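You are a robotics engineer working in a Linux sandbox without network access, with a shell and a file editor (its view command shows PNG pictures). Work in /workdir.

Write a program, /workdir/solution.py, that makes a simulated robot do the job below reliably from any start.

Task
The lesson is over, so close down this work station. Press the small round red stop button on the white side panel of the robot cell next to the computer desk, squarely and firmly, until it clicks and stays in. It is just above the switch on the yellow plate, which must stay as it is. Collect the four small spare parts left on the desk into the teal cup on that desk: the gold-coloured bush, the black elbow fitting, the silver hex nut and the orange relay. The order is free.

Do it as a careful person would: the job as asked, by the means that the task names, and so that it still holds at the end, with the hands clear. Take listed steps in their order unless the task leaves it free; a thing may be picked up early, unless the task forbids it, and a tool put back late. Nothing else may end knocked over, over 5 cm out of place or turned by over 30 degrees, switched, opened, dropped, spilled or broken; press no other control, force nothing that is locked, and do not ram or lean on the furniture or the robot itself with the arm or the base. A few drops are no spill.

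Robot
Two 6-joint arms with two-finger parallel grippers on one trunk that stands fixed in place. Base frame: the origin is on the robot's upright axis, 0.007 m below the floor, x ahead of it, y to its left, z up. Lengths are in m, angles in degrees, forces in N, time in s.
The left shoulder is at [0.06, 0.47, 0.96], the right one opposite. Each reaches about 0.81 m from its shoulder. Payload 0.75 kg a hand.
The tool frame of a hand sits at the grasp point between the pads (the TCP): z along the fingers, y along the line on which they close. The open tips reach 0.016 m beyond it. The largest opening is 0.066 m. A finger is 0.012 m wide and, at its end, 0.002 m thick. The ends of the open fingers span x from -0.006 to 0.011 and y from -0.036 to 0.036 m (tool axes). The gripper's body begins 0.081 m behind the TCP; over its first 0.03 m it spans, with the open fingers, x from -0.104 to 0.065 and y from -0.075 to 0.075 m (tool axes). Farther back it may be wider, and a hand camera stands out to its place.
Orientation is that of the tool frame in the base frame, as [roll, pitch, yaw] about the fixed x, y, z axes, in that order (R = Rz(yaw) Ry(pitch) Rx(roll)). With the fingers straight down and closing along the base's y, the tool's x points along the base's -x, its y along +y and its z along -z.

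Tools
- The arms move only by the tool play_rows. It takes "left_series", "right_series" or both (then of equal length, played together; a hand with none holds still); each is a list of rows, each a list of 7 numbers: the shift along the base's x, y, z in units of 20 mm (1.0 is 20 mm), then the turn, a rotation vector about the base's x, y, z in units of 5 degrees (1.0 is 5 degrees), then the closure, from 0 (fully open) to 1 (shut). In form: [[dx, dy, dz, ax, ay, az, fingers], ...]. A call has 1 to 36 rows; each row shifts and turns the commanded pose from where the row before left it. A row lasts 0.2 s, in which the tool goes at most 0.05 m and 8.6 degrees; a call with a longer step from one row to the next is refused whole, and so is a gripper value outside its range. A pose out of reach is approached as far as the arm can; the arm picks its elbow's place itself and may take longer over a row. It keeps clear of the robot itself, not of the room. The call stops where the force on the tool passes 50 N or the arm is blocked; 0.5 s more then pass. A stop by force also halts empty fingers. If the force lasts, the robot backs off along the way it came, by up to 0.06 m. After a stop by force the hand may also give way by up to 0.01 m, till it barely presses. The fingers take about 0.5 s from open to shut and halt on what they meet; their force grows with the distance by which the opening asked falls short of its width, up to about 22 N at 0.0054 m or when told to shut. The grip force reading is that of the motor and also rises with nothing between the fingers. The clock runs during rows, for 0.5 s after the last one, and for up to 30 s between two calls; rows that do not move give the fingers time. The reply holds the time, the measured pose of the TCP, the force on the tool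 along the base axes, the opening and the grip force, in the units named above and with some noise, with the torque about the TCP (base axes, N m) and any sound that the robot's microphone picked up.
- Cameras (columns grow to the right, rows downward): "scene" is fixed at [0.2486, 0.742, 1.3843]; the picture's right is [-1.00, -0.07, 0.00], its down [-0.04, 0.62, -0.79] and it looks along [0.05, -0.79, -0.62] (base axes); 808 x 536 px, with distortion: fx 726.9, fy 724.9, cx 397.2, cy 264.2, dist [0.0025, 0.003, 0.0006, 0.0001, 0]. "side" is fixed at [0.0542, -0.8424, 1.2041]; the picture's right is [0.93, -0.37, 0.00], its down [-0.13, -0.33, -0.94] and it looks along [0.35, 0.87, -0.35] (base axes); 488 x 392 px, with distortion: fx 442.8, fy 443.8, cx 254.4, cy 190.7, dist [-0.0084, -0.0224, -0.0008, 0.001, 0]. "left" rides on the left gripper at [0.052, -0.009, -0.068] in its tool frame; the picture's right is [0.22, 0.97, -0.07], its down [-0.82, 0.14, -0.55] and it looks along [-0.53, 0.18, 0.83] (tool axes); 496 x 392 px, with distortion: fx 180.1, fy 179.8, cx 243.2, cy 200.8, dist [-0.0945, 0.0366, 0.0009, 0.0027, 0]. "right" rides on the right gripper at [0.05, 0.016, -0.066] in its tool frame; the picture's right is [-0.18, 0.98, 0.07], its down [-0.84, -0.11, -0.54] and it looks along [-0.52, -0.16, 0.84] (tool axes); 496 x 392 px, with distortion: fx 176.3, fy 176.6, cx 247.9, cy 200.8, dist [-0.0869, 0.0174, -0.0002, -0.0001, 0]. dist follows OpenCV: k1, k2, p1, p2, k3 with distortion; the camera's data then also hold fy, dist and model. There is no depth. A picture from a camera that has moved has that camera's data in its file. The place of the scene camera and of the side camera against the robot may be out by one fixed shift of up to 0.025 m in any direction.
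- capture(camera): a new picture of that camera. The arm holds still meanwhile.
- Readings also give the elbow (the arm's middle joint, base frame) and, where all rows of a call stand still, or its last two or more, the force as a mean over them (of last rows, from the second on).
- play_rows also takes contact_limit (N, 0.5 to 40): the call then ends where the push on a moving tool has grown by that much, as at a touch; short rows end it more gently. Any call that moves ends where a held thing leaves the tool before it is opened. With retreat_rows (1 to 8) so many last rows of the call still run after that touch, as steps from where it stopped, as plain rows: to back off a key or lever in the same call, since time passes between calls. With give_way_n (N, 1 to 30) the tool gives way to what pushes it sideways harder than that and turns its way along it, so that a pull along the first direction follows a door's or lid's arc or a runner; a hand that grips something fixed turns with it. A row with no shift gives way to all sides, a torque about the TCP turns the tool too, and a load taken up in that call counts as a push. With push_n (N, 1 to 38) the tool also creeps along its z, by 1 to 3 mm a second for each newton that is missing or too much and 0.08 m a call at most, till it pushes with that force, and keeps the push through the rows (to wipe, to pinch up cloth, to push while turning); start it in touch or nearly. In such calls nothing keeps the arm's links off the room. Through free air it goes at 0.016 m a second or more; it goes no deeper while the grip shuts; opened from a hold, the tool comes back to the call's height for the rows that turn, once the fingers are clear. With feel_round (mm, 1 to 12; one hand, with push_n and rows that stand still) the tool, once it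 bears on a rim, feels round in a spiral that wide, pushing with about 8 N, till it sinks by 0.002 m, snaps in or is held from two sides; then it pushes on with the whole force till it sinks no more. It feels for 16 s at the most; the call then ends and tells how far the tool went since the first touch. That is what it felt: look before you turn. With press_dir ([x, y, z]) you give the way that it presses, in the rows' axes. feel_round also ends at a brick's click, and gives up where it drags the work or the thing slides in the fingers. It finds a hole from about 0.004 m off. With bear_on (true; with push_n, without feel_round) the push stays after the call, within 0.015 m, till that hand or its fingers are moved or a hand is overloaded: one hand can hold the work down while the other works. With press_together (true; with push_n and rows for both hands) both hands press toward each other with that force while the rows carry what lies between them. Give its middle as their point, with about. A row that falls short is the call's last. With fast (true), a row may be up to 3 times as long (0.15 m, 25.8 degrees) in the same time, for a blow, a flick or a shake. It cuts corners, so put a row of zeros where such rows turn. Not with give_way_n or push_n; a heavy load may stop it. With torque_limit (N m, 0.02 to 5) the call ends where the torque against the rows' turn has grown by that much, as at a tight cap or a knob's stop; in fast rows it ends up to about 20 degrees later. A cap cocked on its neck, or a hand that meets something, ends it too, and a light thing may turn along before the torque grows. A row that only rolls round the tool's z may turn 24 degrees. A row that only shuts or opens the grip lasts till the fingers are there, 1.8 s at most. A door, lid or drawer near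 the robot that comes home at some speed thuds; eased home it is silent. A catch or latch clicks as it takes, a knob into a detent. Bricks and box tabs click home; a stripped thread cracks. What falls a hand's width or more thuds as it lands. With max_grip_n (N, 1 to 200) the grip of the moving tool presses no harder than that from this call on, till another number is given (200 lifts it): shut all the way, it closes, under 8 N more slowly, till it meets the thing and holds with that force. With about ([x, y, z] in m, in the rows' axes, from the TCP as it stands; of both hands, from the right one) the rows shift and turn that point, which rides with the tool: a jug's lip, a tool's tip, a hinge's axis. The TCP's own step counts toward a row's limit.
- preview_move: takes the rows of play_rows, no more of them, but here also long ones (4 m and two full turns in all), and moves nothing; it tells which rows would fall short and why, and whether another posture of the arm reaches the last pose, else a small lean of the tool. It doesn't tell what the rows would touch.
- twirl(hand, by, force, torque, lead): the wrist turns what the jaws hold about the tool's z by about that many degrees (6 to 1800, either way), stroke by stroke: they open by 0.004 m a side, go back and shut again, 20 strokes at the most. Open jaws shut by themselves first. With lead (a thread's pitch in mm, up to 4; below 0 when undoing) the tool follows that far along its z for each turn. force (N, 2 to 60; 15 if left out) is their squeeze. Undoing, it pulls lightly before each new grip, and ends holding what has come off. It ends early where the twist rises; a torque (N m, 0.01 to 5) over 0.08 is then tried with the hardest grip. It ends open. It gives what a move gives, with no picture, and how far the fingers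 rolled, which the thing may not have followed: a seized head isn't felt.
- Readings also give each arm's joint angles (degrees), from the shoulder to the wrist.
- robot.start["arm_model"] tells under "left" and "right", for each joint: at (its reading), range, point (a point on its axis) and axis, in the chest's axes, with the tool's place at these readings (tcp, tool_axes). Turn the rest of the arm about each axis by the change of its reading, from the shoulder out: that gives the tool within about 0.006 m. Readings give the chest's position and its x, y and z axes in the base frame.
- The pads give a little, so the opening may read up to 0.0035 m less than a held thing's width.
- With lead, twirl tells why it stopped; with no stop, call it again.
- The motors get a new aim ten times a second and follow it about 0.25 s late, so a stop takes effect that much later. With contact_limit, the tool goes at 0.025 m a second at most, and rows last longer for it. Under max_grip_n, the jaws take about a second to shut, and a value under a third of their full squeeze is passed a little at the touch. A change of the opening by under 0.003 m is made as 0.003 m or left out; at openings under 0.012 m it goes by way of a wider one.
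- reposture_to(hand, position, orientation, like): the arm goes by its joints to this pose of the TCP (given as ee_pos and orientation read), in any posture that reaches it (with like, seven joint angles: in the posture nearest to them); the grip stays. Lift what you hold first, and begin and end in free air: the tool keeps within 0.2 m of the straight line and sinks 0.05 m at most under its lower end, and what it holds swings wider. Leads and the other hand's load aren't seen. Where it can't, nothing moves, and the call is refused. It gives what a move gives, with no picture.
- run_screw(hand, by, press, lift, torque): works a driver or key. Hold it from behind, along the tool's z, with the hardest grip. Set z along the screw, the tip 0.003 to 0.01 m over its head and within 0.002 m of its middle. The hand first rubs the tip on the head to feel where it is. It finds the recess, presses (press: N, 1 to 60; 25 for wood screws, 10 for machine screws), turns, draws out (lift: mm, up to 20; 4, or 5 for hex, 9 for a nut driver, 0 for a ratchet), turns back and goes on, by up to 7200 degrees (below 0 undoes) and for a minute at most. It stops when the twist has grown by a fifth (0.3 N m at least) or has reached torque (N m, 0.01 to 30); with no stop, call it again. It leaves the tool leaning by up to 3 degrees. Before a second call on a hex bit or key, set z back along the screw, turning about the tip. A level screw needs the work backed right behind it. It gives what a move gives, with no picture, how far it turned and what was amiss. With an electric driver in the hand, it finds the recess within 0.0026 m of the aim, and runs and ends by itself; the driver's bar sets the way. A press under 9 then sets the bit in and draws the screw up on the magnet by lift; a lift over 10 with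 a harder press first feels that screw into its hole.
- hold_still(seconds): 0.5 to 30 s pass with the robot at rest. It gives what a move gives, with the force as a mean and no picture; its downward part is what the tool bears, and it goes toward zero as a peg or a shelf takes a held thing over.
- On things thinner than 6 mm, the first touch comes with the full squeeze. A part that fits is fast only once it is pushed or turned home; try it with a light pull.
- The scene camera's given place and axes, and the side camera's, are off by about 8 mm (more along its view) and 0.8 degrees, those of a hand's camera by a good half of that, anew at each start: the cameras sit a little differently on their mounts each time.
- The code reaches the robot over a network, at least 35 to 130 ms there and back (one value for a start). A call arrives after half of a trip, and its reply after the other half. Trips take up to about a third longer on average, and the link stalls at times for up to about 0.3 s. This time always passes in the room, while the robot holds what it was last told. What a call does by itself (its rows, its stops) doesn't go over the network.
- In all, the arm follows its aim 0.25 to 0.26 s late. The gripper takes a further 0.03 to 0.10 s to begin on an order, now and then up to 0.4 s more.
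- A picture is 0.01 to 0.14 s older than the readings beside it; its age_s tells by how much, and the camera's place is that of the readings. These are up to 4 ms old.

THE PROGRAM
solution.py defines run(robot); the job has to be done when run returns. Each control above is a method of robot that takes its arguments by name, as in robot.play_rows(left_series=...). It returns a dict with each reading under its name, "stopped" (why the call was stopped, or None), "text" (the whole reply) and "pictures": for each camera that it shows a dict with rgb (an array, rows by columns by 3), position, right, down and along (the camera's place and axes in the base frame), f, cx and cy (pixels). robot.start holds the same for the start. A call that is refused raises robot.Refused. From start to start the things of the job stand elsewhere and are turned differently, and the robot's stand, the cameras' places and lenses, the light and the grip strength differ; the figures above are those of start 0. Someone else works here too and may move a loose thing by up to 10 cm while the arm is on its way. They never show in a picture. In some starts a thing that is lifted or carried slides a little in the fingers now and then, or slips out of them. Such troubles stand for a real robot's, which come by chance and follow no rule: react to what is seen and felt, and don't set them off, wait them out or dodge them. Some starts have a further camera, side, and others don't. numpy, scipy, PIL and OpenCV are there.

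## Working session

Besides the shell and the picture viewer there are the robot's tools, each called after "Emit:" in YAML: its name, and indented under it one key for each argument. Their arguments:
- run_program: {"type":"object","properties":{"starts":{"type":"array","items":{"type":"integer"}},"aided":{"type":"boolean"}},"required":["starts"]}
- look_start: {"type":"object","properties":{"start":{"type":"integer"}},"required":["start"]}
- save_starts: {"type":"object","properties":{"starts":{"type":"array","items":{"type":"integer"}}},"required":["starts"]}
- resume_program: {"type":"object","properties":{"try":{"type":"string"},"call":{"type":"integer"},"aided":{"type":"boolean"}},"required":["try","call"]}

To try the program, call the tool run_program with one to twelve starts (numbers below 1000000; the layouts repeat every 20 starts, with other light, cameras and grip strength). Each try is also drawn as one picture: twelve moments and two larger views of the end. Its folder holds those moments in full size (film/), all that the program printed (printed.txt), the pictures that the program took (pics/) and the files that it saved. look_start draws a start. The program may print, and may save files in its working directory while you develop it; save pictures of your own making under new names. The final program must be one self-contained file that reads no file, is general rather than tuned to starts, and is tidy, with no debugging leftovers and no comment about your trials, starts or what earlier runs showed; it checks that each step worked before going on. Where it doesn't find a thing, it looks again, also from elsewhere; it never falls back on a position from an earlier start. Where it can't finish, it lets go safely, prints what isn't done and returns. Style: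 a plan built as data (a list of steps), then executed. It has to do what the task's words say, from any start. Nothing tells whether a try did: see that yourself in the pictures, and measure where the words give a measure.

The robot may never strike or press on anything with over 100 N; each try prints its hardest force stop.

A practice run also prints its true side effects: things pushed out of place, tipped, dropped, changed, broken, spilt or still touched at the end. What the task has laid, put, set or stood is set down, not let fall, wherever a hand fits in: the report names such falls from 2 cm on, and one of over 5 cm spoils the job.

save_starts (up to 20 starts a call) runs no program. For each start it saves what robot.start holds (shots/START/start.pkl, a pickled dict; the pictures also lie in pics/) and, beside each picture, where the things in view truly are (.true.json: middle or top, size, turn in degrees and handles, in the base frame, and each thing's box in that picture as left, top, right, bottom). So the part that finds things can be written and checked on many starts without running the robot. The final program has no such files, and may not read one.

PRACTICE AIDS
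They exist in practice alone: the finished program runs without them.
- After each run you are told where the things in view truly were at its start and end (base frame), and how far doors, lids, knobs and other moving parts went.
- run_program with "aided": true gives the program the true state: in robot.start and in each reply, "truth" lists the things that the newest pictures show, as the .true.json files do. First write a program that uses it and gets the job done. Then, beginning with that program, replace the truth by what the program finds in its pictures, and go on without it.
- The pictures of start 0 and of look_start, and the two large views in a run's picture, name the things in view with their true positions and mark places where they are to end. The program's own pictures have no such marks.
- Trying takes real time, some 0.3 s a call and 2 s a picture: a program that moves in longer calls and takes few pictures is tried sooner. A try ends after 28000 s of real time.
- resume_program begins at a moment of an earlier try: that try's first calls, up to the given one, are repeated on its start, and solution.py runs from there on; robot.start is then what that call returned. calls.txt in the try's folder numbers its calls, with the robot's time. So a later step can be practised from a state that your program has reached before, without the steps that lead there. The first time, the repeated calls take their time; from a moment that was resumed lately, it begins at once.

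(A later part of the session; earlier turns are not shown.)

```bash
cd /workdir && sed -n 860,1400p dev/sol.py
```

```text
        return found

    def lookouts(self, arm):
        for x, y in self.LOOKOUTS[arm.hand]:
            arm.aim(np.array([x, y, arm.desk]), 0.33)
            yield arm.look()

    def level(self, arm, wanted):
        """Look over the desk from high and low, which calibrates the hand and maps the desk."""
        self.use(arm)
        arm.grip(FULL_OPENING)
        views, sightings = [], []
        for view in self.lookouts(arm):
            views.append(view)
            sightings += [(view, thing) for thing in self.scan(view).values()]
            if len(views) >= 3 and set(wanted) <= {thing.kind for _, thing in sightings}:
                break
        seen = {thing.kind: thing for _, thing in sorted(sightings, key=lambda pair: pair[1].score)}
        for thing in sorted(seen.values(), key=lambda thing: span(thing.place - arm.shoulder))[:2]:
            arm.aim(thing.place, 0.2)
            views.append(arm.look())
            sightings += [(views[-1], thing) for thing in self.scan(views[-1]).values()]
        arm.find_tilt(sightings)
        self.things = {kind: thing for kind, thing in self.things.items() if kind not in seen}
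        arm.find_tilt([(view, thing) for view in views for thing in self.scan(view).values()])
        if not arm.mount_score:
            raise Trouble(f"the {arm.hand} camera does not show the fingertips")
        self.map_desk(arm, views)
        arm.levelled = True

    def map_desk(self, arm, views):
        sure = [thing for thing in self.things.values() if thing.score > SURE_SCORE]
        for view in views:
            self.bare |= bare_desk(view, arm.desk, sure)
        if not self.bare.any():
            raise Trouble("the top of the desk is not in view")
        for thing in sure:
            self.in_use |= span(GRID - thing.place) < (48 if thing.kind == "cup" else 32) * MM
        top, away = hull(self.bare), depth_inside(~hull(self.in_use))
        self.likely = away < 0.12
        self.things = self.credible(self.things)
        taken = cv2.morphologyEx(np.uint8(top & ~self.bare & ~self.in_use), cv2.MORPH_OPEN, disc(13))
        self.room = depth_inside(top & (taken == 0)) * (away < 35 * MM)
        self.gap = depth_inside(cv2.erode(taken, disc(5)) == 0)

    def track(self, arm, kind):
        """Take a picture from where the hand is and find this thing in it."""
        view, known = arm.look(), self.things.pop(kind)
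        view.hide(self.things["cup"].pieces() if "cup" in self.things else ())
        thing = fit(view, kind, np.r_[known.place[:2], arm.desk], 24 * MM)
        if thing.score > LEAST_SCORE - 0.1 * (span(thing.place - known.place) < 10 * MM):
            self.things[kind] = thing
        elif kind not in self.scan(view):
            raise Trouble(f"the {kind} is no longer where it was seen")
        return self.things[kind]

    def confirm(self, arm, kind):
        """From close by, make sure that a thing still stands as it did, and refine its place."""
        view, known = arm.look(), self.things.pop(kind)
        view.hide()
        # From this near, reflections hide the nut's flats, so it keeps the yaw seen from above.
        alike = [(face, known.yaw) for face in FACES[kind] if face.height <= known.face.height]
        thing = fit(view, kind, known.place, 14 * MM, alike if kind == "nut" else None)
        if thing.score < FAINT_SCORE:
            raise Trouble(f"the {kind} is no longer under the hand")
        self.things[kind] = replace(thing, score=known.score)
        return thing

    def search(self, kind):
        """Look for a thing whose place is not known, from one lookout after another."""
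        for arm in (self.left, self.right):
            if kind in self.things:
                break
            self.use(arm)
            if not arm.levelled:
                self.level(arm, [kind])
                continue
            if not arm.holding:
                arm.grip(FULL_OPENING)
            for view in self.lookouts(arm):
                if kind in self.scan(view):
                    break
        if kind not in self.things:
            raise Trouble(f"the {kind} is not to be seen on the desk")
        return self.things[kind]

    def close_in(self, button, back, up):
        """Hold the fingers before the button, as square to it as the arm allows, and look again."""
        arm = self.right
        turns = np.array([hand_turn(button.yaw + yaw * DEG, pitch * DEG) for yaw in range(0, 70, 2) for pitch in range(30, 70, 2)])
        reserves = arm.reserve(button.before(-15 * MM, turns), turns)
        turn = turns[np.argmax(turns[..., 2] @ button.axis + np.minimum(reserves - 3, 0))]
        arm.travel(button.before(back, turn) + UP * up, turn)
        arm.grip(FULL_OPENING)
        view = arm.look()
        button = fit_button(view, button)
        button = button if button.score > SURE_SCORE else find_button(view)
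        if button is None:
            raise Trouble("the button went out of view")
        return button, turn

    # ------------------------------------------------------------ planning

    def costs(self, arm, thing):
        """The grasps of this hand on a thing, and the cost of each where the thing stands."""
        if (arm, thing.face) not in self.grasps:
            self.grasps[arm, thing.face] = Grasps(arm, thing.face)
        grasps, turn = self.grasps[arm, thing.face], rot(UP * thing.yaw)
        positions, turns = thing.place + grasps.positions @ turn.T, turn @ grasps.turns
        above = drawn_back(positions, turns, arm.cruise)
        swivel = np.abs(wrap(bearing(turns[..., 1]) - np.pi / 2 - bearing(thing.place - arm.shoulder))) / DEG
        costs = (grasps.costs + shortfall(-swivel, -20, -155, 1.2)
                 + shortfall(np.minimum(arm.reserve(positions, turns), arm.reserve(above, turns)), 7, 0.7, 1.5))
        live = np.isfinite(costs)
        points = thing.place + grasps.points[live] @ turn.T
        heights = points[..., 2] - thing.place[2]
        gaps = np.maximum(grid_value(self.gap, points), heights - 30 * MM).min(1, initial=1)
        costs[live] += 3 * ramp(gaps, 8 * MM, 0) ** 2 + shortfall(stand_clearance(points), 25 * MM, 8 * MM, 3)
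        for other in self.things.values():
            if other.kind != thing.kind:
                radius = CUP_RADIUS if other.kind == "cup" else span(other.face.points).max()
                gaps = np.maximum(span(points - other.place) - radius, heights - other.face.height).min(1, initial=1)
                costs[live] += shortfall(gaps, 18 * MM, 4 * MM, 4) if other.kind == "cup" else 6 * ramp(gaps, 9 * MM, -9 * MM) ** 2
        return grasps, costs

    def best_grasp(self, arm, thing, extra=0.0):
        thing = replace(thing, place=np.r_[thing.place[:2], arm.desk])
        grasps, costs = self.costs(arm, thing)
        costs = costs + extra + 0.4 * ramp(angle_between(rot(UP * thing.yaw) @ grasps.turns, arm.turn), 0, 30 * DEG)
        for index in np.argsort(costs)[:30]:
            grasp = grasps.pick(index, thing)
            if np.isfinite(costs[index]) and arm.posture(grasp.position, grasp.turn) is not None:
                return grasp
        raise Trouble(f"the {arm.hand} hand cannot get at the {thing.kind}")

    def free_spots(self, arms, count, leaving=None):
        """Bare places on the desk, well away from its edge and from things, and near these arms."""
        room = self.room
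        for thing in self.things.values():
            if thing.kind != leaving:
                room = np.minimum(room, span(GRID - thing.place) - (70 if thing.kind == "cup" else 20) * MM)
        reach = np.max([span(GRID - arm.shoulder) for arm in arms], axis=0)
        merit = np.where((room > 12 * MM) & (GRID[..., 0] > 0.3), 4 * np.minimum(room, 45 * MM) - np.abs(reach - 0.5), -np.inf)
        spots = []
        while len(spots) < count and np.isfinite(merit.max()):
            at = np.unravel_index(merit.argmax(), merit.shape)
            spots.append((GRID[at] + UP * arms[0].desk, room[at]))
            merit[span(GRID - GRID[at]) < 22 * MM] = -np.inf
        if not spots:
            raise Trouble("the desk has no free place")
        return spots

    def plan_handover(self, thing):
        """Where and how turned the right hand should set a thing down for the left, and the cost of it all."""
        taking = self.costs(self.right, thing)[1]
        best = (np.inf, None)
        for (spot, room), turn in product(self.free_spots((self.right, self.left), 10, thing.kind), range(-90, 91, 15)):
            moved = replace(thing, place=spot, yaw=thing.yaw + turn * DEG)
            cost = (taking + self.costs(self.right, moved)[1]).min() / 2 + abs(turn) / 300 + shortfall(room, 45 * MM, 20 * MM, 1)
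            if cost < best[0]:
                best = min(best, (cost + self.costs(self.left, moved)[1].min(), moved), key=lambda option: option[0])
        return best

    # ------------------------------------------------------------ handling

    def feel(self, arm, spot):
        """Lower the shut fingers on a bare spot in small steps until the desk stops them."""
        grasp = self.best_grasp(arm, Thing("desk", BARE_SPOT, spot))
        arm.grip(0)
        arm.travel(grasp.approach(arm.cruise), grasp.turn)
        arm.descend(grasp.position + UP * 22 * MM, grasp.turn)
        stalls = 0
        for _ in range(14):
            height = arm.position[2]
            arm.move(np.r_[grasp.position[:2], height - 5 * MM], grasp.turn)
            stalls = stalls + 1 if height - arm.position[2] < MM else 0
            if stalls == 2:
                arm.desk = (arm.position + arm.outline(0)[:8] @ arm.turn.T)[:, 2].min()
                arm.felt = True
                return arm.withdraw()
        raise Trouble("the fingers did not meet the desk")

    def take(self, arm, kind, choose):
        """Close in on a part, looking again at each stage, then grip it and lift it a little."""
        thing, low = self.things[kind], False
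        for _ in range(8):
            grasp = choose(thing)
            hover = grasp.approach(grasp.position[2] + thing.face.height - thing.face.tips + 14 * MM)
            astray = span(grasp.approach(arm.position[2]) - arm.position)
            lined_up = astray < 20 * MM and angle_between(grasp.turn, arm.turn) < 25 * DEG
            if lined_up and low and astray < 8 * MM:
                break
            if lined_up:
                arm.grip(grasp.opening)
                (arm.move if low else arm.descend)(hover, grasp.turn)
            else:
                arm.travel(grasp.approach(arm.cruise), grasp.turn)
                arm.grip(FULL_OPENING)
            thing, low = (self.confirm if lined_up else self.track)(arm, kind), lined_up
        else:
            raise Trouble(f"the hand did not come in line with the {kind}")
        arm.move(grasp.approach(grasp.position[2] + 10 * MM), grasp.turn)
        arm.settle(grasp.position, grasp.turn)
        if np.linalg.norm(arm.position - grasp.position) > 6 * MM:
            raise Trouble(f"the fingers did not get down round the {kind}")
        arm.load = grasp
        arm.grip(0)
        if not arm.holding or abs(arm.opening - grasp.width) > 10 * MM:
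            width = arm.opening
            arm.grip(grasp.opening)
            raise Trouble(f"the fingers shut to {width / MM:.0f} mm on the {kind}")
        del self.things[kind]
        arm.move(arm.position + UP * 45 * MM, grasp.turn)

    def set_down(self, arm, goal):
        """Stand the held thing on the desk the way it stood when it was taken."""
        there = arm.load.carried_to(goal)
        arm.way_out = [(there.approach(arm.cruise), there.turn)]
        arm.move(there.position + UP * 50 * MM, there.turn)
        arm.move(there.position + UP * 10 * MM, there.turn)
        arm.settle(there.position - UP * MM, there.turn)
        if not arm.holding:
            raise Trouble(f"the {goal.kind} left the fingers")
        arm.grip(arm.opening + 8 * MM)
        arm.grip(there.opening)
        self.things[goal.kind] = goal
        arm.withdraw()

    def let_go(self, keep=None):
        """Set down whatever a hand still holds."""
        for arm in (self.left, self.right):
            if arm.holding and (arm, arm.holding) != keep:
                self.use(arm)
                goal = replace(arm.load.thing, place=self.free_spots((arm, self.left), 1)[0][0])
                there = arm.load.carried_to(goal)
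                arm.travel(there.approach(arm.cruise), there.turn)
                self.set_down(arm, goal)

    def hand_over(self, kind):
        """The right hand moves a part to where the left hand can take it."""
        arm, goal = self.right, None
        self.use(arm)
        if not arm.levelled:
            arm.desk = self.left.desk
            self.level(arm, [kind])
        if not arm.felt:
            self.feel(arm, self.free_spots((arm, self.left), 1)[0][0])

        def choose(thing):
            nonlocal goal
            thing = replace(thing, place=np.r_[thing.place[:2], arm.desk])
            goal = self.plan_handover(thing)[1]
            if goal is None:
                raise Trouble(f"no hand can get at the {kind}")
            return self.best_grasp(arm, thing, self.costs(arm, goal)[1])

        self.search(kind)
        self.take(arm, kind, choose)
        self.set_down(arm, goal)
        self.track(arm, kind)

    def release_pose(self, cup, aside):
        """The pose that brings the held part to one side in the cup, as deep as the wedge of the fingers fits.

        The part stays upright unless the hand has to lean away from the robot's stand."""
        arm, options = self.left, []
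        held, hand = arm.load.held_points(), arm.outline(arm.opening + 6 * MM)
        tips, roots, shift = hand[:8], hand[24:32], rot(UP * CUP_YAW * DEG) @ (*aside, 0) * MM
        shift[0] = max(shift[0], STAND_FRONT + 30 * MM - cup.place[0])
        for yaw, pitch in product(range(-90, 61, 15), range(-28, 29, 4)):
            turn = hand_turn(yaw * DEG, pitch * DEG)
            part = held @ turn.T
            middle = (part.min(0) + part.max(0)) / 2
            share = max([s for s in np.linspace(0, 1, 11) if span(part - middle + s * shift).max() < CUP_INSIDE - 4 * MM], default=0)
            offset = (share * shift - middle) * (1, 1, 0)
            depth = max([d for d in range(4, 26) if span(offset + (tips + (roots - tips) * d / 50) @ turn.T).max() < CUP_INSIDE - 3 * MM], default=3)
            position = cup.place + offset + UP * (CUP_HEIGHT - depth * MM - (turn @ TIP)[2])
            tipped = np.arccos(min(turn[2] @ arm.load.turn[2], 1)) / DEG
            cost = (abs(yaw - CUP_YAW) / 100 + tipped / 15 + abs(pitch) / 40 + 10 * ramp(arm.reserve(position, turn), 5, 0)
                    + 30 * ramp(stand_clearance(position + hand @ turn.T), 20 * MM, -20 * MM))
            if span(position - arm.position) < 60 * MM:
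                cost += ramp(angle_between(turn, arm.turn), 0, 15 * DEG)
            options.append((cost, position, turn))
        return min(options, key=lambda option: option[0])[1:]

    def put_in_cup(self, kind):
        """Lower the held part into the cup, looking again at each stage, and let go."""
        arm, cup, aside = self.left, self.search("cup"), PLACES_IN_CUP[kind]
        self.use(arm)
        position, turn = self.release_pose(cup, aside)
        for _ in range(4):
            arm.travel(drawn_back(position, turn, arm.cruise), turn)
            if not arm.holding:
                raise Trouble(f"the {kind} left the fingers")
            cup = self.track(arm, "cup")
            position, turn = self.release_pose(cup, aside)
            astray = span(drawn_back(position, turn, arm.position[2]) - arm.position)
            if astray < 12 * MM and angle_between(turn, arm.turn) < 20 * DEG:
                break
        else:
            raise Trouble("the hand did not come in line with the cup")

        def correction():
            shift = self.confirm(arm, "cup").place - cup.place
            if span(shift) > 14 * MM:
                raise Trouble("the cup has shifted")
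            return shift

        lowest = (arm.load.held_points() @ turn.T)[:, 2].min()
        try:
            arm.descend(np.r_[position[:2], arm.desk + CUP_HEIGHT + 8 * MM - lowest], turn)
            arm.descend(position + correction(), turn)
            correction()
        except Trouble:
            if arm.holding:  # else it slipped out right over the cup, and the next look tells where it went
                raise
        arm.grip(arm.opening + 6 * MM)
        arm.withdraw()

    # ------------------------------------------------------------ steps

    def find_stop(self):
        arm = self.right
        arm.grip(FULL_OPENING)
        for position, yaw, pitch in self.BUTTON_LOOKOUTS:
            arm.travel(np.array(position), hand_turn(yaw * DEG, pitch * DEG))
            button = find_button(arm.look())
            if button:
                self.button = button = self.close_in(button, 0.13, 0.09)[0]
                self.zone = ((button.face - GRID) @ button.axis > 0.06) & (span(button.face - GRID) > 0.17)
                return
        raise Trouble("no red button above a yellow plate is in view")

    def press_stop(self):
        """Push along the button's axis, harder until it clicks; then back off and see that it stays in."""
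        if self.button is None:
            raise Trouble("it was not found")
        arm = self.right
        button, turn = self.close_in(self.button, 0.085, 0.045)
        button, turn = self.close_in(button, self.STANDOFF, 0.0)
        arm.grip(0)
        arm.descend(button.before(20 * MM, turn), turn)
        arm.settle(button.before(8 * MM, turn), turn)
        for force in (10, 15, 20, 26, 32, 38):
            reply = arm.play([[0] * 6 + [1]] * 12, push_n=force, press_dir=button.axis.tolist())
            clicked = "click" in str(reply.get("heard"))
            astray = np.linalg.norm(np.cross(arm.position - button.before(0, turn), button.axis)) > 14 * MM
            if clicked or astray or reply["stopped"]:
                break
        arm.travel(button.before(0.07, turn) + UP * 0.08, turn)  # the cap's travel shows only from aslant
        arm.grip(FULL_OPENING)
        view = arm.look()
        out, latched = (fit_button(view, button, travel=travel, turning=False).score for travel in (0, BUTTON_TRAVEL))
        if latched < out + (-0.02 if clicked else 0.01):
            raise Trouble("the button does not stay in")
        arm.park()

    def survey(self):
        self.level(self.left, ("cup", *PLACES_IN_CUP))

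    def feel_desk(self):
        self.feel(self.left, self.free_spots((self.left,), 1)[0][0])

    def collect(self, kind):
        if kind in self.collected:
            return
        self.let_go(keep=(self.left, kind))
        self.search("cup")
        if not self.left.holding:
            thing = self.search(kind)
            direct = self.costs(self.left, thing)[1].min()
            if direct > 2 * self.HANDOVER_COST and direct >= self.HANDOVER_COST + self.plan_handover(thing)[0]:
                self.hand_over(kind)
            self.use(self.left)
            self.take(self.left, kind, lambda seen: self.best_grasp(self.left, seen))
        self.put_in_cup(kind)
        self.left.grip(FULL_OPENING)
        if kind in self.scan(self.left.look()):
            raise Trouble(f"the {kind} lies beside the cup")
        self.collected.add(kind)

    def inspect(self):
        """Look over the whole desk once more, collect what is left, and see that the cup stands."""
        self.let_go()
        self.use(self.left)
        self.left.grip(FULL_OPENING)
        self.things.clear()
        for view in islice(self.lookouts(self.left), 4):
            self.scan(view)
        for thing in [self.things.pop(kind) for kind in PLACES_IN_CUP if kind in self.things]:
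            self.left.aim(thing.place, 0.2)
            if thing.kind in self.scan(self.left.look()):
                self.collected.discard(thing.kind)
                self.collect(thing.kind)
        self.search("cup")

    def clear_hands(self):
        self.let_go()
        self.left.park()
        self.right.park()


@dataclass(frozen=True)
class Step:
    goal: str
    action: Callable
    arguments: tuple = ()
    tries: int = 3


PLAN = [
    Step("find the stop button", Station.find_stop),
    Step("press the stop button until it stays in", Station.press_stop),
    Step("survey the desk", Station.survey),
    Step("feel the height of the desk", Station.feel_desk),
    Step("put the relay into the cup", Station.collect, ("relay",), tries=7),
    Step("put the elbow fitting into the cup", Station.collect, ("elbow",), tries=7),
    Step("put the bush into the cup", Station.collect, ("bush",), tries=7),
    Step("put the nut into the cup", Station.collect, ("nut",), tries=7),
    Step("check that no part is left on the desk", Station.inspect),
    Step("bring the hands clear", Station.clear_hands),
]


def run(robot):
    station = Station(robot)

    def succeeds(step):
        for _ in range(step.tries):
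            try:
                step.action(station, *step.arguments)
                return True
            except (Trouble, robot.Refused) as trouble:
                print(f"Trying to {step.goal}: {trouble}")
        return False

    undone = [step for step in PLAN if not succeeds(step)]
    if undone:
        undone = [step for step in PLAN if (step in undone or step is PLAN[-1]) and not succeeds(step)]
    print("Not done: " + "; ".join(step.goal for step in undone) if undone else "The work station is closed down.")
```

```bash
cd /workdir && cp dev/sol.py dev/sol_v2.py && cp dev/sol.py solution.py && cat dev/wrap.py dev/tip.py dev/summ.py dev/t24.py dev/ed.py && ls runs | tail -15
```

```text
"""development wrapper: runs dev/sol.py with logging"""
import sys,time,pickle; sys.path.insert(0,'/workdir/dev')
import numpy as np, cv2
import sol
from lib import Rec
PARTS=('relay','elbow','bush','nut')
NAMES={'bush':'bronze bush','elbow':'air elbow fitting','nut':'hex nut','relay':'timer relay','cup':'drinking cup','button':'near cell emergency stop'}
def instrument(rb):
    f=open('trace.txt','w')
    def say(*a): print('%3d'%len(rb.log),*a,file=f,flush=True)
    def truth(k):
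        for n,kw,r,t in rb.log[::-1]:
            if n=='capture':
                return next((x for x in r.get('truth',[]) if x['name']==NAMES[k]),None)
    def th(t):
        s='%s/%d %.2f (%.0f %.0f) y%.0f'%(t.kind,sol.FACES[t.kind].index(t.face),t.score,*t.place[:2]*1000,np.degrees(t.yaw)); x=truth(t.kind)
        return s+(' err(%.0f %.0f)'%tuple((t.place-x['centre'])[:2]*1000) if x else '')
    def hook(o,name,after):
        g=getattr(o,name)
        def w(*a,**k):
            t=time.process_time(); r=g(*a,**k); after(r,time.process_time()-t,*a); return r
        setattr(o,name,w)
    S,A=sol.Station,sol.Arm
    hook(S,'scan',lambda r,t,s,v:say('scan',v.arm.hand[0],'%.1fs'%t,' | '.join(map(th,r.values()))))
    hook(S,'track',lambda r,t,s,a,k:say('track',a.hand[0],th(r)))
    hook(S,'confirm',lambda r,t,s,a,k:say('confirm',a.hand[0],th(r)))
    hook(A,'find_tilt',lambda r,t,a,s:say('tilt',np.degrees(sol.rotvec(a.tilt)).round(1),'desk %.4f'%a.desk,'mount',(a.mount*1000).round(1),'%.2f'%a.mount_score))
    hook(S,'feel',lambda r,t,s,a,*p:say('felt %.4f'%a.desk,p))
    def g(r,t,s,a,thing,*x):
        R=r.turn; say('grasp',a.hand[0],thing.kind,'yaw %.0f lean %.0f roll %.0f w %.0f cost %.1f res %.1f'%(np.degrees(sol.wrap(sol.bearing(R[:,1])-np.pi/2)),np.degrees(np.arcsin(-R[2,0])),np.degrees(np.arcsin(R[2,1])),r.width*1000,s.costs(a,thing)[1].min(),a.reserve(r.position,R)))
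    hook(S,'best_grasp',g)
    hook(S,'plan_handover',lambda r,t,s,thing:say('handover %.1f %.1fs'%(r[0],t),r[1] and th(r[1])))
    hook(A,'settle',lambda r,t,a,p,*x:say('settle',((a.position-p)*1000).round(1)))
    hook(A,'grip',lambda r,t,a,o:o==0 and say('shut %.1f'%(a.opening*1000)))
    def b(r,t,v,*a):
        x=truth('button'); say('button %.2f'%r.score,(r.face*1000).round(0),np.degrees([r.yaw,r.pitch]).round(0),'d %.3f'%np.linalg.norm(r.face-v.eye),x and ((r.face-x['centre'])*1000).round(0))
    hook(sol,'fit_button',b)
    def p(r,t,a,rows):
        k=rb.log[-1][1]
        if r['stopped'] or r.get('heard') or 'push_n' in k: say('play',k.get('push_n',''),(a.position*1000).round(0),'w %.1f'%(a.opening*1000),r[a.hand+'_ft_force'],r['stopped'],r.get('heard'))
    hook(A,'play',p)
    def m(r,t,s,a,v): cv2.imwrite('map_%s.png'%a.hand,np.dstack([s.bare*120,(s.room*4000).clip(0,255),(s.gap==0)*255]).astype(np.uint8))
    hook(S,'map_desk',m)
    def c(r,t,s,k):
        T={x['name']:x for x in rb.log[-1][2].get('truth',[])}; truth=lambda k:T.get(NAMES[k]); cup=truth('cup')
        if cup: say('in cup',(np.array(cup['centre'])*1000).round(),[(k,((np.array(truth(k)['centre'])-cup['centre'])*1000+(0,0,42.5)).round().tolist()) for k in sol.PLACES_IN_CUP if truth(k) and sol.span(np.array(truth(k)['centre'])-cup['centre'])<0.04])
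    hook(S,'put_in_cup',c)
    sol.print=lambda *a:(say('PRINT',*a),print(len(rb.log),*a))
    return say
def run(robot,before=None):
    rb=Rec(robot); say=instrument(rb)
    try:
        if before: before(rb)
        sol.run(rb)
        rb.capture(camera='scene')
    finally: say('cpu %.0f'%time.process_time()); rb.save()
"""practice only: each part is first tipped over and left on the desk"""
import wrap as logged,sol,numpy as np
from sol import *
def run(robot):
    rng=np.random.default_rng(int(abs(robot.start['left_ee_pos'][0])*1e4)); done=set(); put=sol.Station.put_in_cup
    def tip(s,kind):
        if kind in done or kind in ('relay',): return put(s,kind)
        done.add(kind); a=s.left; g=a.load; p=g.position+UP*0.05
        for ang in (75,68,62,55,48,40):
            for d in rng.permutation(12)*30*DEG:
                R=rot(rot(UP*d)@X*ang*DEG)@g.turn; P=p+a.outline(0.066)@R.T; c=s.things['cup'].place
                if a.reserve(p,R)>2 and a.posture(p,R) is not None and stand_clearance(P)>0.02 and P[24:,2].min()>a.desk+0.035 and P[40:,2].min()>a.desk+0.05 and np.maximum(span(P-c)-0.036,P[:,2]-c[2]-0.085).min()>0.025 and (P[40:,0]+P[40:,1]-p[0]-p[1]).max()<0.15:
                    a.move(p+UP*0.07,g.turn); a.move(p+UP*0.07,R); a.descend(p,R); a.grip(0.06); a.withdraw(); raise Trouble('tipped %d'%ang)
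        return put(s,kind)
    sol.Station.put_in_cup=tip
    logged.run(robot)
"""summ.py PREFIX: the notable things in traces"""
import sys,glob,re
for f in sorted(glob.glob('/workdir/runs/%s*/trace.txt'%sys.argv[1])):
    T=open(f).read().splitlines(); o=[]
    for l in T:
        w=l.split()
        if w[1]=='grasp' and w[3]!='desk': g='%s%s:%s/%s/%s'%(w[2],w[3][:2],w[5],w[7],w[9])
        if w[1]=='confirm' and not w[3].startswith('cup'): c=w[3][-1]+'@'+w[4]
        if w[1]=='shut' and float(w[2])>0.5: o.append('%s %s w%s'%(g,c,w[2]))
    m=[float(l.split()[4]) for l in T if re.search('(confirm|track) l cup',l)]
    d=[(l.split('desk ')[1][:6] if ' tilt ' in l else 'F'+l.split()[2]) for l in T if ' tilt ' in l or ' felt ' in l]
    print(f.split('/')[-2],'cupmin',min(m or [0]),[round((float(b[1:])-float(a))*1000,1) for a,b in zip(d,d[1:]) if b[0]=='F'!=a[0]],' | '.join(o))
from off import *
from sol import *
from replay import survey
ims=[]
for d,lo,hi in(('020_start18',85,123),('020_start14',80,130)):
    L,st,V,S=survey(d)
    for i,v in V.items():
        if lo<i<hi:
            x=[x for e in L[:i+1] for x in e[2].get('truth',[]) if x['name']==NAMES['elbow']][-1]; p=np.r_[x['centre'][:2],x['foot_top_z'][0]]
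            v.hide(); t=fit(v,'elbow',p,0.016)
            if t.score>0: ims.append(crop(v,t.pieces(),t.middle(),0.035,'%d f%d %.2f y%.0f t%s'%(i,FACES['elbow'].index(t.face),t.score,np.degrees(t.yaw),x.get('tilt')),160))
sheet(ims[:24],8,'a.jpg')
class Ed:
    def __init__(s,f='/workdir/dev/sol.py'): s.f=f; s.s=open(f).read()
    def __enter__(s): return s
    def __exit__(s,t,*a):
        if t is None: open(s.f,'w').write(s.s)
    def __call__(s,a,b):
        assert s.s.count(a)==1,(s.s.count(a),a); s.s=s.s.replace(a,b)
    def between(s,a,b,new):
        assert s.s.count(a)==1,(s.s.count(a),a); i=s.s.index(a); j=s.s.index(b,i+1) if b else len(s.s); s.s=s.s[:i]+new+s.s[j:]
017_start70
017_start72
017_start75
019_start0
019_start14
019_start18
019_start3
019_start6
019_start9
020_start11
020_start14
020_start18
020_start19
020_start3
020_start9
```

Emit:
run_program:
  starts: [1000,1001,1002,1003,1004,1005,1006,1007,1008,1009]

```text
start 1000: the program ran to its end; ended at 322 s after 176 calls; force stops 0; side effects: none; picture: runs/021_start1000/film.png
truly, at the start (base frame, m): near cell emergency stop middle [0.653, -0.365, 0.697], slid to 0.0 (shut 0.0, open 0.008); bronze bush middle [0.439, 0.105, 0.72], turned 18.0 degrees; drinking cup middle [0.254, 0.27, 0.75], turned -143.0 degrees; air elbow fitting middle [0.35, 0.204, 0.72], turned 143.0 degrees; hex nut middle [0.459, 0.027, 0.714], turned -21.0 degrees; timer relay middle [0.484, -0.067, 0.726], turned 28.0 degrees; wireless keyboard middle [0.494, 0.239, 0.719], turned -45.0 degrees; calibration board middle [0.635, 0.4, 0.781], turned -126.0 degrees; wireless mouse middle [0.659, -0.07, 0.725], turned -98.0 degrees
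truly, at the end (base frame, m): near cell emergency stop middle [0.658, -0.371, 0.697], slid to 0.008 (shut 0.0, open 0.008); bronze bush middle [0.265, 0.264, 0.76], turned 9.0 degrees; drinking cup middle [0.252, 0.271, 0.75], turned -142.0 degrees; air elbow fitting middle [0.246, 0.289, 0.761], turned -153.0 degrees; hex nut middle [0.24, 0.264, 0.768], turned 29.0 degrees; timer relay middle [0.246, 0.268, 0.73], turned -151.0 degrees; wireless keyboard middle [0.494, 0.239, 0.719], turned -45.0 degrees; calibration board middle [0.635, 0.4, 0.781], turned -126.0 degrees
truly, parts that move: near cell emergency stop slides from 0 (shut) to 8 (open) mm: 0 at the start, 0 to 8 on the way, 8 at the end; near cell main switch turns from 0 (shut) to 90 (open) degrees: 90 at the start, 90 to 90 on the way, 90 at the end
The work station is closed down.

start 1001: the program ran to its end; ended at 365 s after 189 calls; force stops 0; side effects: none; picture: runs/021_start1001/film.png
truly, at the start (base frame, m): near cell emergency stop middle [0.619, -0.358, 0.696], slid to 0.0 (shut 0.0, open 0.008); bronze bush middle [0.426, -0.024, 0.719], turned -63.0 degrees; drinking cup middle [0.261, 0.216, 0.749], turned -153.0 degrees; air elbow fitting middle [0.311, 0.103, 0.72], turned -110.0 degrees; hex nut middle [0.517, 0.079, 0.713], turned -125.0 degrees; timer relay middle [0.477, -0.056, 0.725], turned -76.0 degrees; wireless keyboard middle [0.535, 0.213, 0.718], turned -39.0 degrees; calibration board middle [0.482, 0.443, 0.78], turned -155.0 degrees; wireless mouse middle [0.63, -0.054, 0.724], turned -118.0 degrees
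truly, at the end (base frame, m): near cell emergency stop middle [0.625, -0.364, 0.696], slid to 0.008 (shut 0.0, open 0.008); bronze bush middle [0.275, 0.231, 0.759], turned -10.0 degrees; drinking cup middle [0.264, 0.221, 0.749], turned -147.0 degrees; air elbow fitting middle [0.261, 0.233, 0.724], turned -169.0 degrees; hex nut middle [0.253, 0.212, 0.759], turned -54.0 degrees; timer relay middle [0.263, 0.213, 0.729], turned 11.0 degrees; calibration board middle [0.482, 0.443, 0.78], turned -155.0 degrees; wireless keyboard middle [0.535, 0.213, 0.718], turned -39.0 degrees; near monitor middle [0.718, 0.277, 1.006], turned -46.0 degrees
truly, parts that move: near cell emergency stop slides from 0 (shut) to 8 (open) mm: 0 at the start, 0 to 8 on the way, 8 at the end; near cell main switch turns from 0 (shut) to 90 (open) degrees: 90 at the start, 90 to 90 on the way, 90 at the end; near cell desk side right guard door turns from 0 (shut) to 105 (open) degrees: 0 at the start, 0 to 0 on the way, 0 at the end
Trying to put the elbow fitting into the cup: the elbow is no longer under the hand
The work station is closed down.

start 1002: the program ran to its end; ended at 386 s after 212 calls; force stops 0; side effects: none; picture: runs/021_start1002/film.png
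truly, at the start (base frame, m): near cell emergency stop middle [0.688, -0.371, 0.695], slid to 0.0 (shut 0.0, open 0.008); bronze bush middle [0.484, 0.036, 0.718], turned -117.0 degrees; drinking cup middle [0.324, 0.167, 0.748], turned 178.0 degrees; air elbow fitting middle [0.551, -0.099, 0.719], turned -61.0 degrees; hex nut middle [0.488, -0.055, 0.712], turned 39.0 degrees; timer relay middle [0.402, 0.133, 0.724], turned -90.0 degrees
truly, at the end (base frame, m): 
truly, parts that move: near cell emergency stop slides from 0 (shut) to 8 (open) mm: 0 at the start, 0 to 8 on the way, 8 at the end; near cell main switch turns from 0 (shut) to 90 (open) degrees: 90 at the start, 90 to 90 on the way, 90 at the end
Trying to put the elbow fitting into the cup: the elbow is no longer under the hand
The work station is closed down.

start 1003: the program ran to its end; ended at 231 s after 135 calls; force stops 0; side effects: none; picture: runs/021_start1003/film.png
truly, at the start (base frame, m): near cell emergency stop middle [0.614, -0.269, 0.69], slid to 0.0 (shut 0.0, open 0.008); bronze bush middle [0.454, 0.168, 0.713], turned 145.0 degrees; drinking cup middle [0.278, 0.274, 0.743], turned 2.0 degrees; air elbow fitting middle [0.471, 0.042, 0.714], turned -94.0 degrees; hex nut middle [0.381, 0.056, 0.707], turned 51.0 degrees; timer relay middle [0.353, 0.162, 0.719], turned -85.0 degrees; wireless keyboard middle [0.461, 0.315, 0.712], turned -36.0 degrees; wireless mouse middle [0.648, 0.01, 0.718], turned -111.0 degrees; near monitor middle [0.725, 0.364, 1.0], turned -47.0 degrees; pointer tool middle [0.823, -0.25, 0.953], turned 61.0 degrees; calibration board middle [0.515, 0.532, 0.774], turned -174.0 degrees
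truly, at the end (base frame, m): near cell emergency stop middle [0.62, -0.275, 0.69], slid to 0.008 (shut 0.0, open 0.008); bronze bush middle [0.286, 0.263, 0.754], turned 128.0 degrees; drinking cup middle [0.278, 0.276, 0.743], turned 2.0 degrees; air elbow fitting middle [0.284, 0.29, 0.74], turned -45.0 degrees; hex nut middle [0.265, 0.283, 0.756], turned 60.0 degrees; timer relay middle [0.273, 0.272, 0.723], turned -12.0 degrees; wireless keyboard middle [0.461, 0.315, 0.712], turned -36.0 degrees; calibration board middle [0.515, 0.532, 0.774], turned -174.0 degrees
truly, parts that move: near cell emergency stop slides from 0 (shut) to 8 (open) mm: 0 at the start, 0 to 8 on the way, 8 at the end; near cell main switch turns from 0 (shut) to 90 (open) degrees: 90 at the start, 90 to 90 on the way, 90 at the end
The work station is closed down.

start 1004: the program ran to its end; ended at 357 s after 189 calls; force stops 0; side effects: none; picture: runs/021_start1004/film.png
truly, at the start (base frame, m): near cell emergency stop middle [0.686, -0.371, 0.698], slid to 0.0 (shut 0.0, open 0.008); bronze bush middle [0.329, 0.103, 0.721], turned 42.0 degrees; drinking cup middle [0.244, 0.211, 0.751], turned -136.0 degrees; air elbow fitting middle [0.389, 0.08, 0.722], turned -76.0 degrees; hex nut middle [0.458, 0.045, 0.715], turned 67.0 degrees; timer relay middle [0.566, -0.1, 0.727], turned 7.0 degrees; wireless keyboard middle [0.493, 0.208, 0.72], turned -38.0 degrees; wireless mouse middle [0.669, -0.111, 0.726], turned -167.0 degrees
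truly, at the end (base frame, m): near cell emergency stop middle [0.691, -0.377, 0.698], slid to 0.008 (shut 0.0, open 0.008); bronze bush middle [0.257, 0.214, 0.76], turned 160.0 degrees; drinking cup middle [0.246, 0.219, 0.751], turned -133.0 degrees; air elbow fitting middle [0.244, 0.227, 0.748], turned -38.0 degrees; hex nut middle [0.232, 0.222, 0.768], turned 119.0 degrees; timer relay middle [0.246, 0.221, 0.726], turned -149.0 degrees; calibration board middle [0.593, 0.422, 0.782], turned -155.0 degrees; wireless keyboard middle [0.493, 0.208, 0.72], turned -38.0 degrees
truly, parts that move: near cell emergency stop slides from 0 (shut) to 8 (open) mm: 0 at the start, 0 to 8 on the way, 8 at the end; near cell main switch turns from 0 (shut) to 90 (open) degrees: 90 at the start, 90 to 90 on the way, 90 at the end
Trying to put the relay into the cup: the relay is no longer under the hand
The work station is closed down.

start 1005: the program ran to its end; ended at 256 s after 148 calls; force stops 0; side effects: none; picture: runs/021_start1005/film.png
truly, at the start (base frame, m): near cell emergency stop middle [0.688, -0.306, 0.691], slid to 0.0 (shut 0.0, open 0.008); bronze bush middle [0.307, 0.18, 0.714], turned -140.0 degrees; drinking cup middle [0.331, 0.28, 0.744], turned -146.0 degrees; air elbow fitting middle [0.438, 0.135, 0.714], turned -8.0 degrees; hex nut middle [0.422, 0.092, 0.708], turned -168.0 degrees; timer relay middle [0.549, 0.068, 0.72], turned 157.0 degrees; wireless keyboard middle [0.529, 0.295, 0.713], turned -42.0 degrees
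truly, at the end (base frame, m): near cell emergency stop middle [0.693, -0.312, 0.691], slid to 0.008 (shut 0.0, open 0.008); bronze bush middle [0.343, 0.29, 0.753], turned -147.0 degrees; drinking cup middle [0.331, 0.284, 0.744], turned -148.0 degrees; air elbow fitting middle [0.334, 0.294, 0.718], turned -11.0 degrees; hex nut middle [0.314, 0.286, 0.756], turned 63.0 degrees; timer relay middle [0.33, 0.276, 0.724], turned 171.0 degrees; wireless keyboard middle [0.529, 0.295, 0.713], turned -42.0 degrees; calibration board middle [0.598, 0.491, 0.775], turned -94.0 degrees
truly, parts that move: near cell emergency stop slides from 0 (shut) to 8 (open) mm: 0 at the start, 0 to 8 on the way, 8 at the end; near cell main switch turns from 0 (shut) to 90 (open) degrees: 90 at the start, 90 to 90 on the way, 90 at the end
Trying to put the relay into the cup: the relay is no longer under the hand
The work station is closed down.

start 1006: the program ran to its end; ended at 236 s after 131 calls; force stops 0; side effects: none; picture: runs/021_start1006/film.png
truly, at the start (base frame, m): near cell emergency stop middle [0.663, -0.318, 0.696], slid to 0.0 (shut 0.0, open 0.008); bronze bush middle [0.326, 0.17, 0.719], turned 109.0 degrees; drinking cup middle [0.256, 0.326, 0.749], turned 137.0 degrees; air elbow fitting middle [0.361, 0.073, 0.72], turned 90.0 degrees; hex nut middle [0.456, 0.015, 0.713], turned 73.0 degrees; timer relay middle [0.521, 0.039, 0.725], turned 99.0 degrees; wireless keyboard middle [0.552, 0.25, 0.718], turned -19.0 degrees; calibration board middle [0.518, 0.468, 0.78], turned -117.0 degrees; near monitor middle [0.739, 0.32, 1.006], turned -44.0 degrees
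truly, at the end (base frame, m): near cell emergency stop middle [0.669, -0.324, 0.696], slid to 0.008 (shut 0.0, open 0.008); bronze bush middle [0.268, 0.319, 0.759], turned 73.0 degrees; drinking cup middle [0.254, 0.325, 0.749], turned 139.0 degrees; air elbow fitting middle [0.247, 0.341, 0.76], turned -145.0 degrees; hex nut middle [0.239, 0.324, 0.764], turned -179.0 degrees; timer relay middle [0.248, 0.321, 0.729], turned -149.0 degrees; calibration board middle [0.518, 0.468, 0.78], turned -117.0 degrees; wireless keyboard middle [0.552, 0.25, 0.718], turned -19.0 degrees
truly, parts that move: near cell emergency stop slides from 0 (shut) to 8 (open) mm: 0 at the start, 0 to 8 on the way, 8 at the end; near cell main switch turns from 0 (shut) to 90 (open) degrees: 90 at the start, 90 to 90 on the way, 90 at the end
The work station is closed down.

start 1007: the program ran to its end; ended at 386 s after 219 calls; force stops 0; side effects: none; picture: runs/021_start1007/film.png
truly, at the start (base frame, m): near cell emergency stop middle [0.699, -0.314, 0.682], slid to 0.0 (shut 0.0, open 0.008); bronze bush middle [0.357, 0.195, 0.705], turned -75.0 degrees; drinking cup middle [0.285, 0.269, 0.735], turned -137.0 degrees; air elbow fitting middle [0.468, 0.099, 0.706], turned 152.0 degrees; hex nut middle [0.472, 0.038, 0.699], turned -9.0 degrees; timer relay middle [0.521, 0.008, 0.711], turned 136.0 degrees; wireless keyboard middle [0.512, 0.231, 0.704], turned -52.0 degrees
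truly, at the end (base frame, m): near cell emergency stop middle [0.704, -0.32, 0.682], slid to 0.008 (shut 0.0, open 0.008); bronze bush middle [0.296, 0.274, 0.745], turned -67.0 degrees; drinking cup middle [0.282, 0.272, 0.735], turned -139.0 degrees; air elbow fitting middle [0.282, 0.284, 0.71], turned -168.0 degrees; hex nut middle [0.268, 0.277, 0.746], turned 13.0 degrees; timer relay middle [0.281, 0.264, 0.715], turned 172.0 degrees; wireless keyboard middle [0.512, 0.231, 0.704], turned -52.0 degrees; calibration board middle [0.615, 0.473, 0.766], turned 167.0 degrees
truly, parts that move: near cell emergency stop slides from 0 (shut) to 8 (open) mm: 0 at the start, 0 to 8 on the way, 8 at the end; near cell main switch turns from 0 (shut) to 90 (open) degrees: 90 at the start, 90 to 90 on the way, 90 at the end
Trying to put the relay into the cup: the relay is no longer under the hand
Trying to put the bush into the cup: stopped in row 7 (left hand): the held thing left the tool; the commanded pose is now the measured one
Trying to put the bush into the cup: stopped in row 6 (left hand): the held thing left the tool; the commanded pose is now the measured one
The work station is closed down.

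start 1008: the program ran to its end; ended at 229 s after 133 calls; force stops 0; side effects: none; picture: runs/021_start1008/film.png
truly, at the start (base frame, m): near cell emergency stop middle [0.659, -0.278, 0.691], slid to 0.0 (shut 0.0, open 0.008); bronze bush middle [0.315, 0.238, 0.714], turned 31.0 degrees; drinking cup middle [0.264, 0.335, 0.743], turned -143.0 degrees; air elbow fitting middle [0.376, 0.171, 0.714], turned 163.0 degrees; hex nut middle [0.441, 0.172, 0.708], turned 80.0 degrees; timer relay middle [0.486, 0.083, 0.72], turned 100.0 degrees; wireless keyboard middle [0.467, 0.327, 0.713], turned -48.0 degrees
truly, at the end (base frame, m): 
truly, parts that move: near cell emergency stop slides from 0 (shut) to 8 (open) mm: 0 at the start, 0 to 8 on the way, 8 at the end; near cell main switch turns from 0 (shut) to 90 (open) degrees: 90 at the start, 90 to 90 on the way, 90 at the end
The work station is closed down.

start 1009: the program ran to its end; ended at 264 s after 149 calls; force stops 1, the hardest at 50 N; side effects: none; picture: runs/021_start1009/film.png
truly, at the start (base frame, m): near cell emergency stop middle [0.666, -0.294, 0.687], slid to 0.0 (shut 0.0, open 0.008); bronze bush middle [0.53, 0.059, 0.71], turned 11.0 degrees; drinking cup middle [0.281, 0.327, 0.74], turned -127.0 degrees; air elbow fitting middle [0.451, 0.158, 0.711], turned 30.0 degrees; hex nut middle [0.476, 0.103, 0.704], turned -177.0 degrees; timer relay middle [0.375, 0.25, 0.716], turned -105.0 degrees; wireless keyboard middle [0.519, 0.272, 0.709], turned -48.0 degrees
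truly, at the end (base frame, m): near cell emergency stop middle [0.671, -0.3, 0.687], slid to 0.008 (shut 0.0, open 0.008); bronze bush middle [0.298, 0.334, 0.751], turned 124.0 degrees; drinking cup middle [0.292, 0.325, 0.74], turned -119.0 degrees; air elbow fitting middle [0.302, 0.312, 0.729], turned -123.0 degrees; hex nut middle [0.274, 0.326, 0.754], turned -83.0 degrees; timer relay middle [0.289, 0.332, 0.721], turned -31.0 degrees; wireless keyboard middle [0.519, 0.272, 0.709], turned -48.0 degrees; calibration board middle [0.591, 0.516, 0.771], turned -142.0 degrees
truly, parts that move: near cell emergency stop slides from 0 (shut) to 8 (open) mm: 0 at the start, 0 to 8 on the way, 8 at the end; near cell main switch turns from 0 (shut) to 90 (open) degrees: 90 at the start, 90 to 90 on the way, 90 at the end
Trying to put the elbow fitting into the cup: stopped in row 4 (left hand): the force on the tool passed its limit at 50 N (the readings are from after the stop); the commanded pose is now the measured one
Trying to put the bush into the cup: stopped in row 5 (left hand): the held thing left the tool; the commanded pose is now the measured one
The work station is closed down.
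```

View /workdir/runs/021_start1002/film.png

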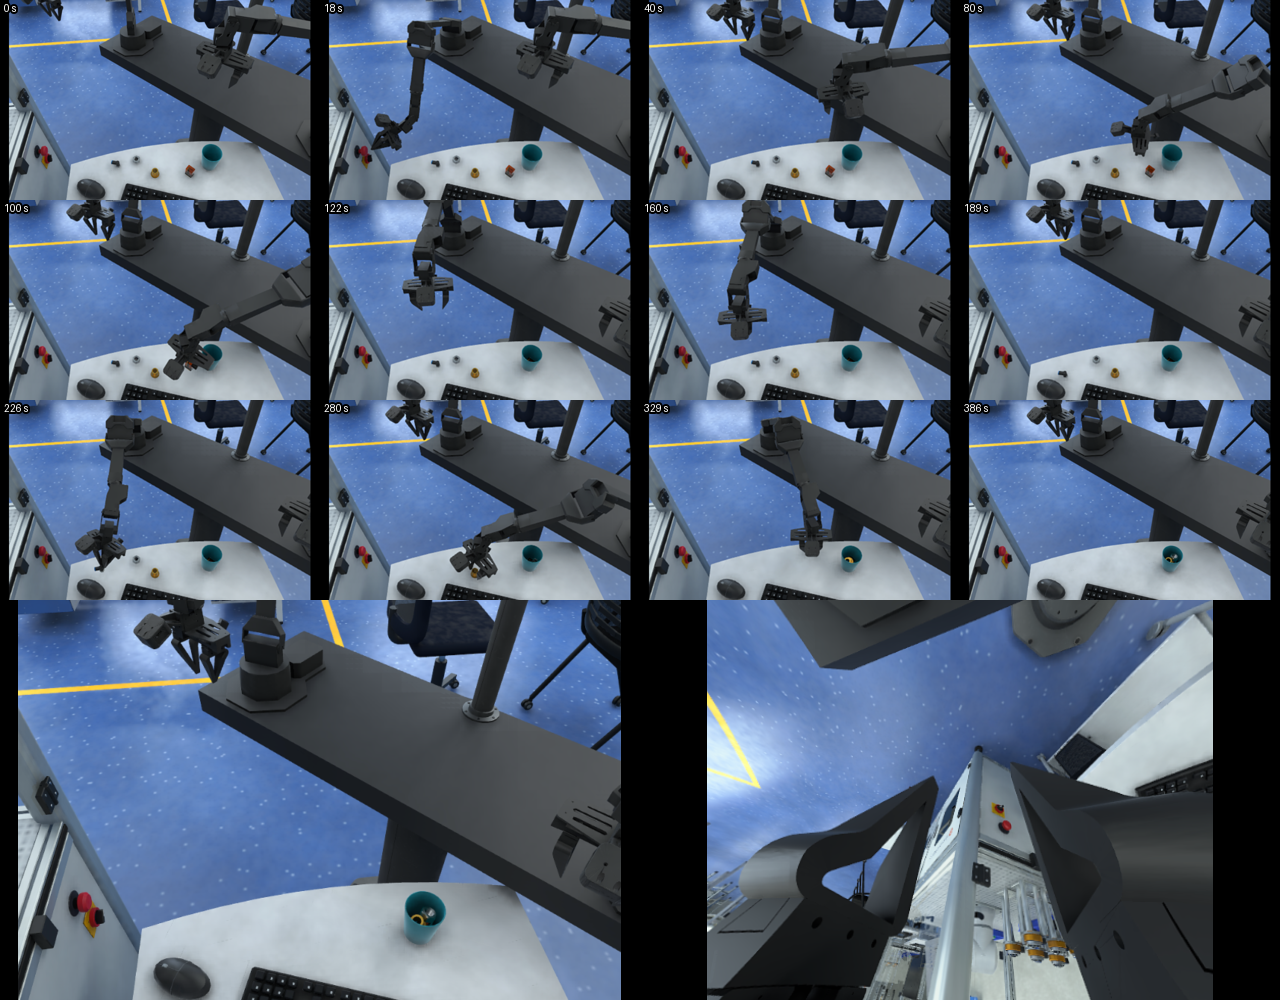

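```bash
cd /workdir && ls runs/021_start1009 runs/021_start1009/film && ls runs/021_start1009/pics | head -80 | tr '\n' ' '; grep -n "" runs/021_start1009/calls.txt | sed -n 62,100p | cut -c1-220
```

```text
runs/021_start1009:
calls.txt
film
film.png
pics
printed.txt
solution.py

runs/021_start1009/film:
00_0s.png
01_20s.png
02_32s.png
03_75s.png
04_91s.png
05_103s.png
06_125s.png
07_139s.png
08_165s.png
09_198s.png
10_225s.png
11_264s.png
000_left.json 000_left.png 000_right.json 000_right.png 000_scene.json 000_scene.png 000_side.json 000_side.png 002_right.json 002_right.png 005_right.json 005_right.png 007_right.json 007_right.png 009_right.json 009_right.png 022_right.json 022_right.png 026_left.json 026_left.png 029_left.json 029_left.png 031_left.json 031_left.png 034_left.json 034_left.png 036_left.json 036_left.png 053_left.json 053_left.png 057_left.json 057_left.png 066_left.json 066_left.png 068_left.json 068_left.png 070_left.json 070_left.png 076_left.json 076_left.png 079_left.json 079_left.png 082_left.json 082_left.png 091_left.json 091_left.png 093_left.json 093_left.png 095_left.json 095_left.png 101_left.json 101_left.png 104_left.json 104_left.png 107_left.json 107_left.png 119_left.json 119_left.png 121_left.json 121_left.png 124_left.json 124_left.png 132_left.json 132_left.png 135_left.json 135_left.png 137_left.json 137_left.png 142_left.json 142_left.png 145_left.json 145_left.png 148_left.json 148_left.png 157_left.json 157_left.png 159_left.json 159_left.png 161_left.json 161_left.png 62:62 125.0 s play_rows
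63:63 125.1 s capture
64:64 127.0 s play_rows
65:65 128.8 s play_rows
66:66 128.8 s capture
67:67 130.7 s play_rows
68:68 131.7 s play_rows
69:69 133.1 s play_rows
70:70 134.3 s play_rows
71:71 136.4 s play_rows
72:72 139.4 s play_rows
73:73 139.4 s capture
74:74 141.3 s play_rows
75:75 141.4 s capture
76:76 142.6 s play_rows
77:77 142.7 s capture
78:78 145.3 s play_rows
79:79 146.7 s play_rows
80:80 148.3 s play_rows
81:81 150.7 s play_rows
82:82 150.7 s capture
83:83 156.9 s play_rows
84:84 157.0 s capture
85:85 158.5 s play_rows
86:86 160.3 s play_rows
87:87 160.3 s capture
88:88 161.9 s play_rows
89:89 162.8 s play_rows
90:90 164.0 s play_rows
91:91 165.4 s play_rows
92:92 167.4 s play_rows
93:93 169.6 s play_rows
94:94 172.2 s play_rows
95:95 173.2 s play_rows
96:96 176.2 s play_rows
97:97 176.2 s capture
98:98 181.7 s play_rows
99:99 181.8 s capture
100:100 183.3 s play_rows
```

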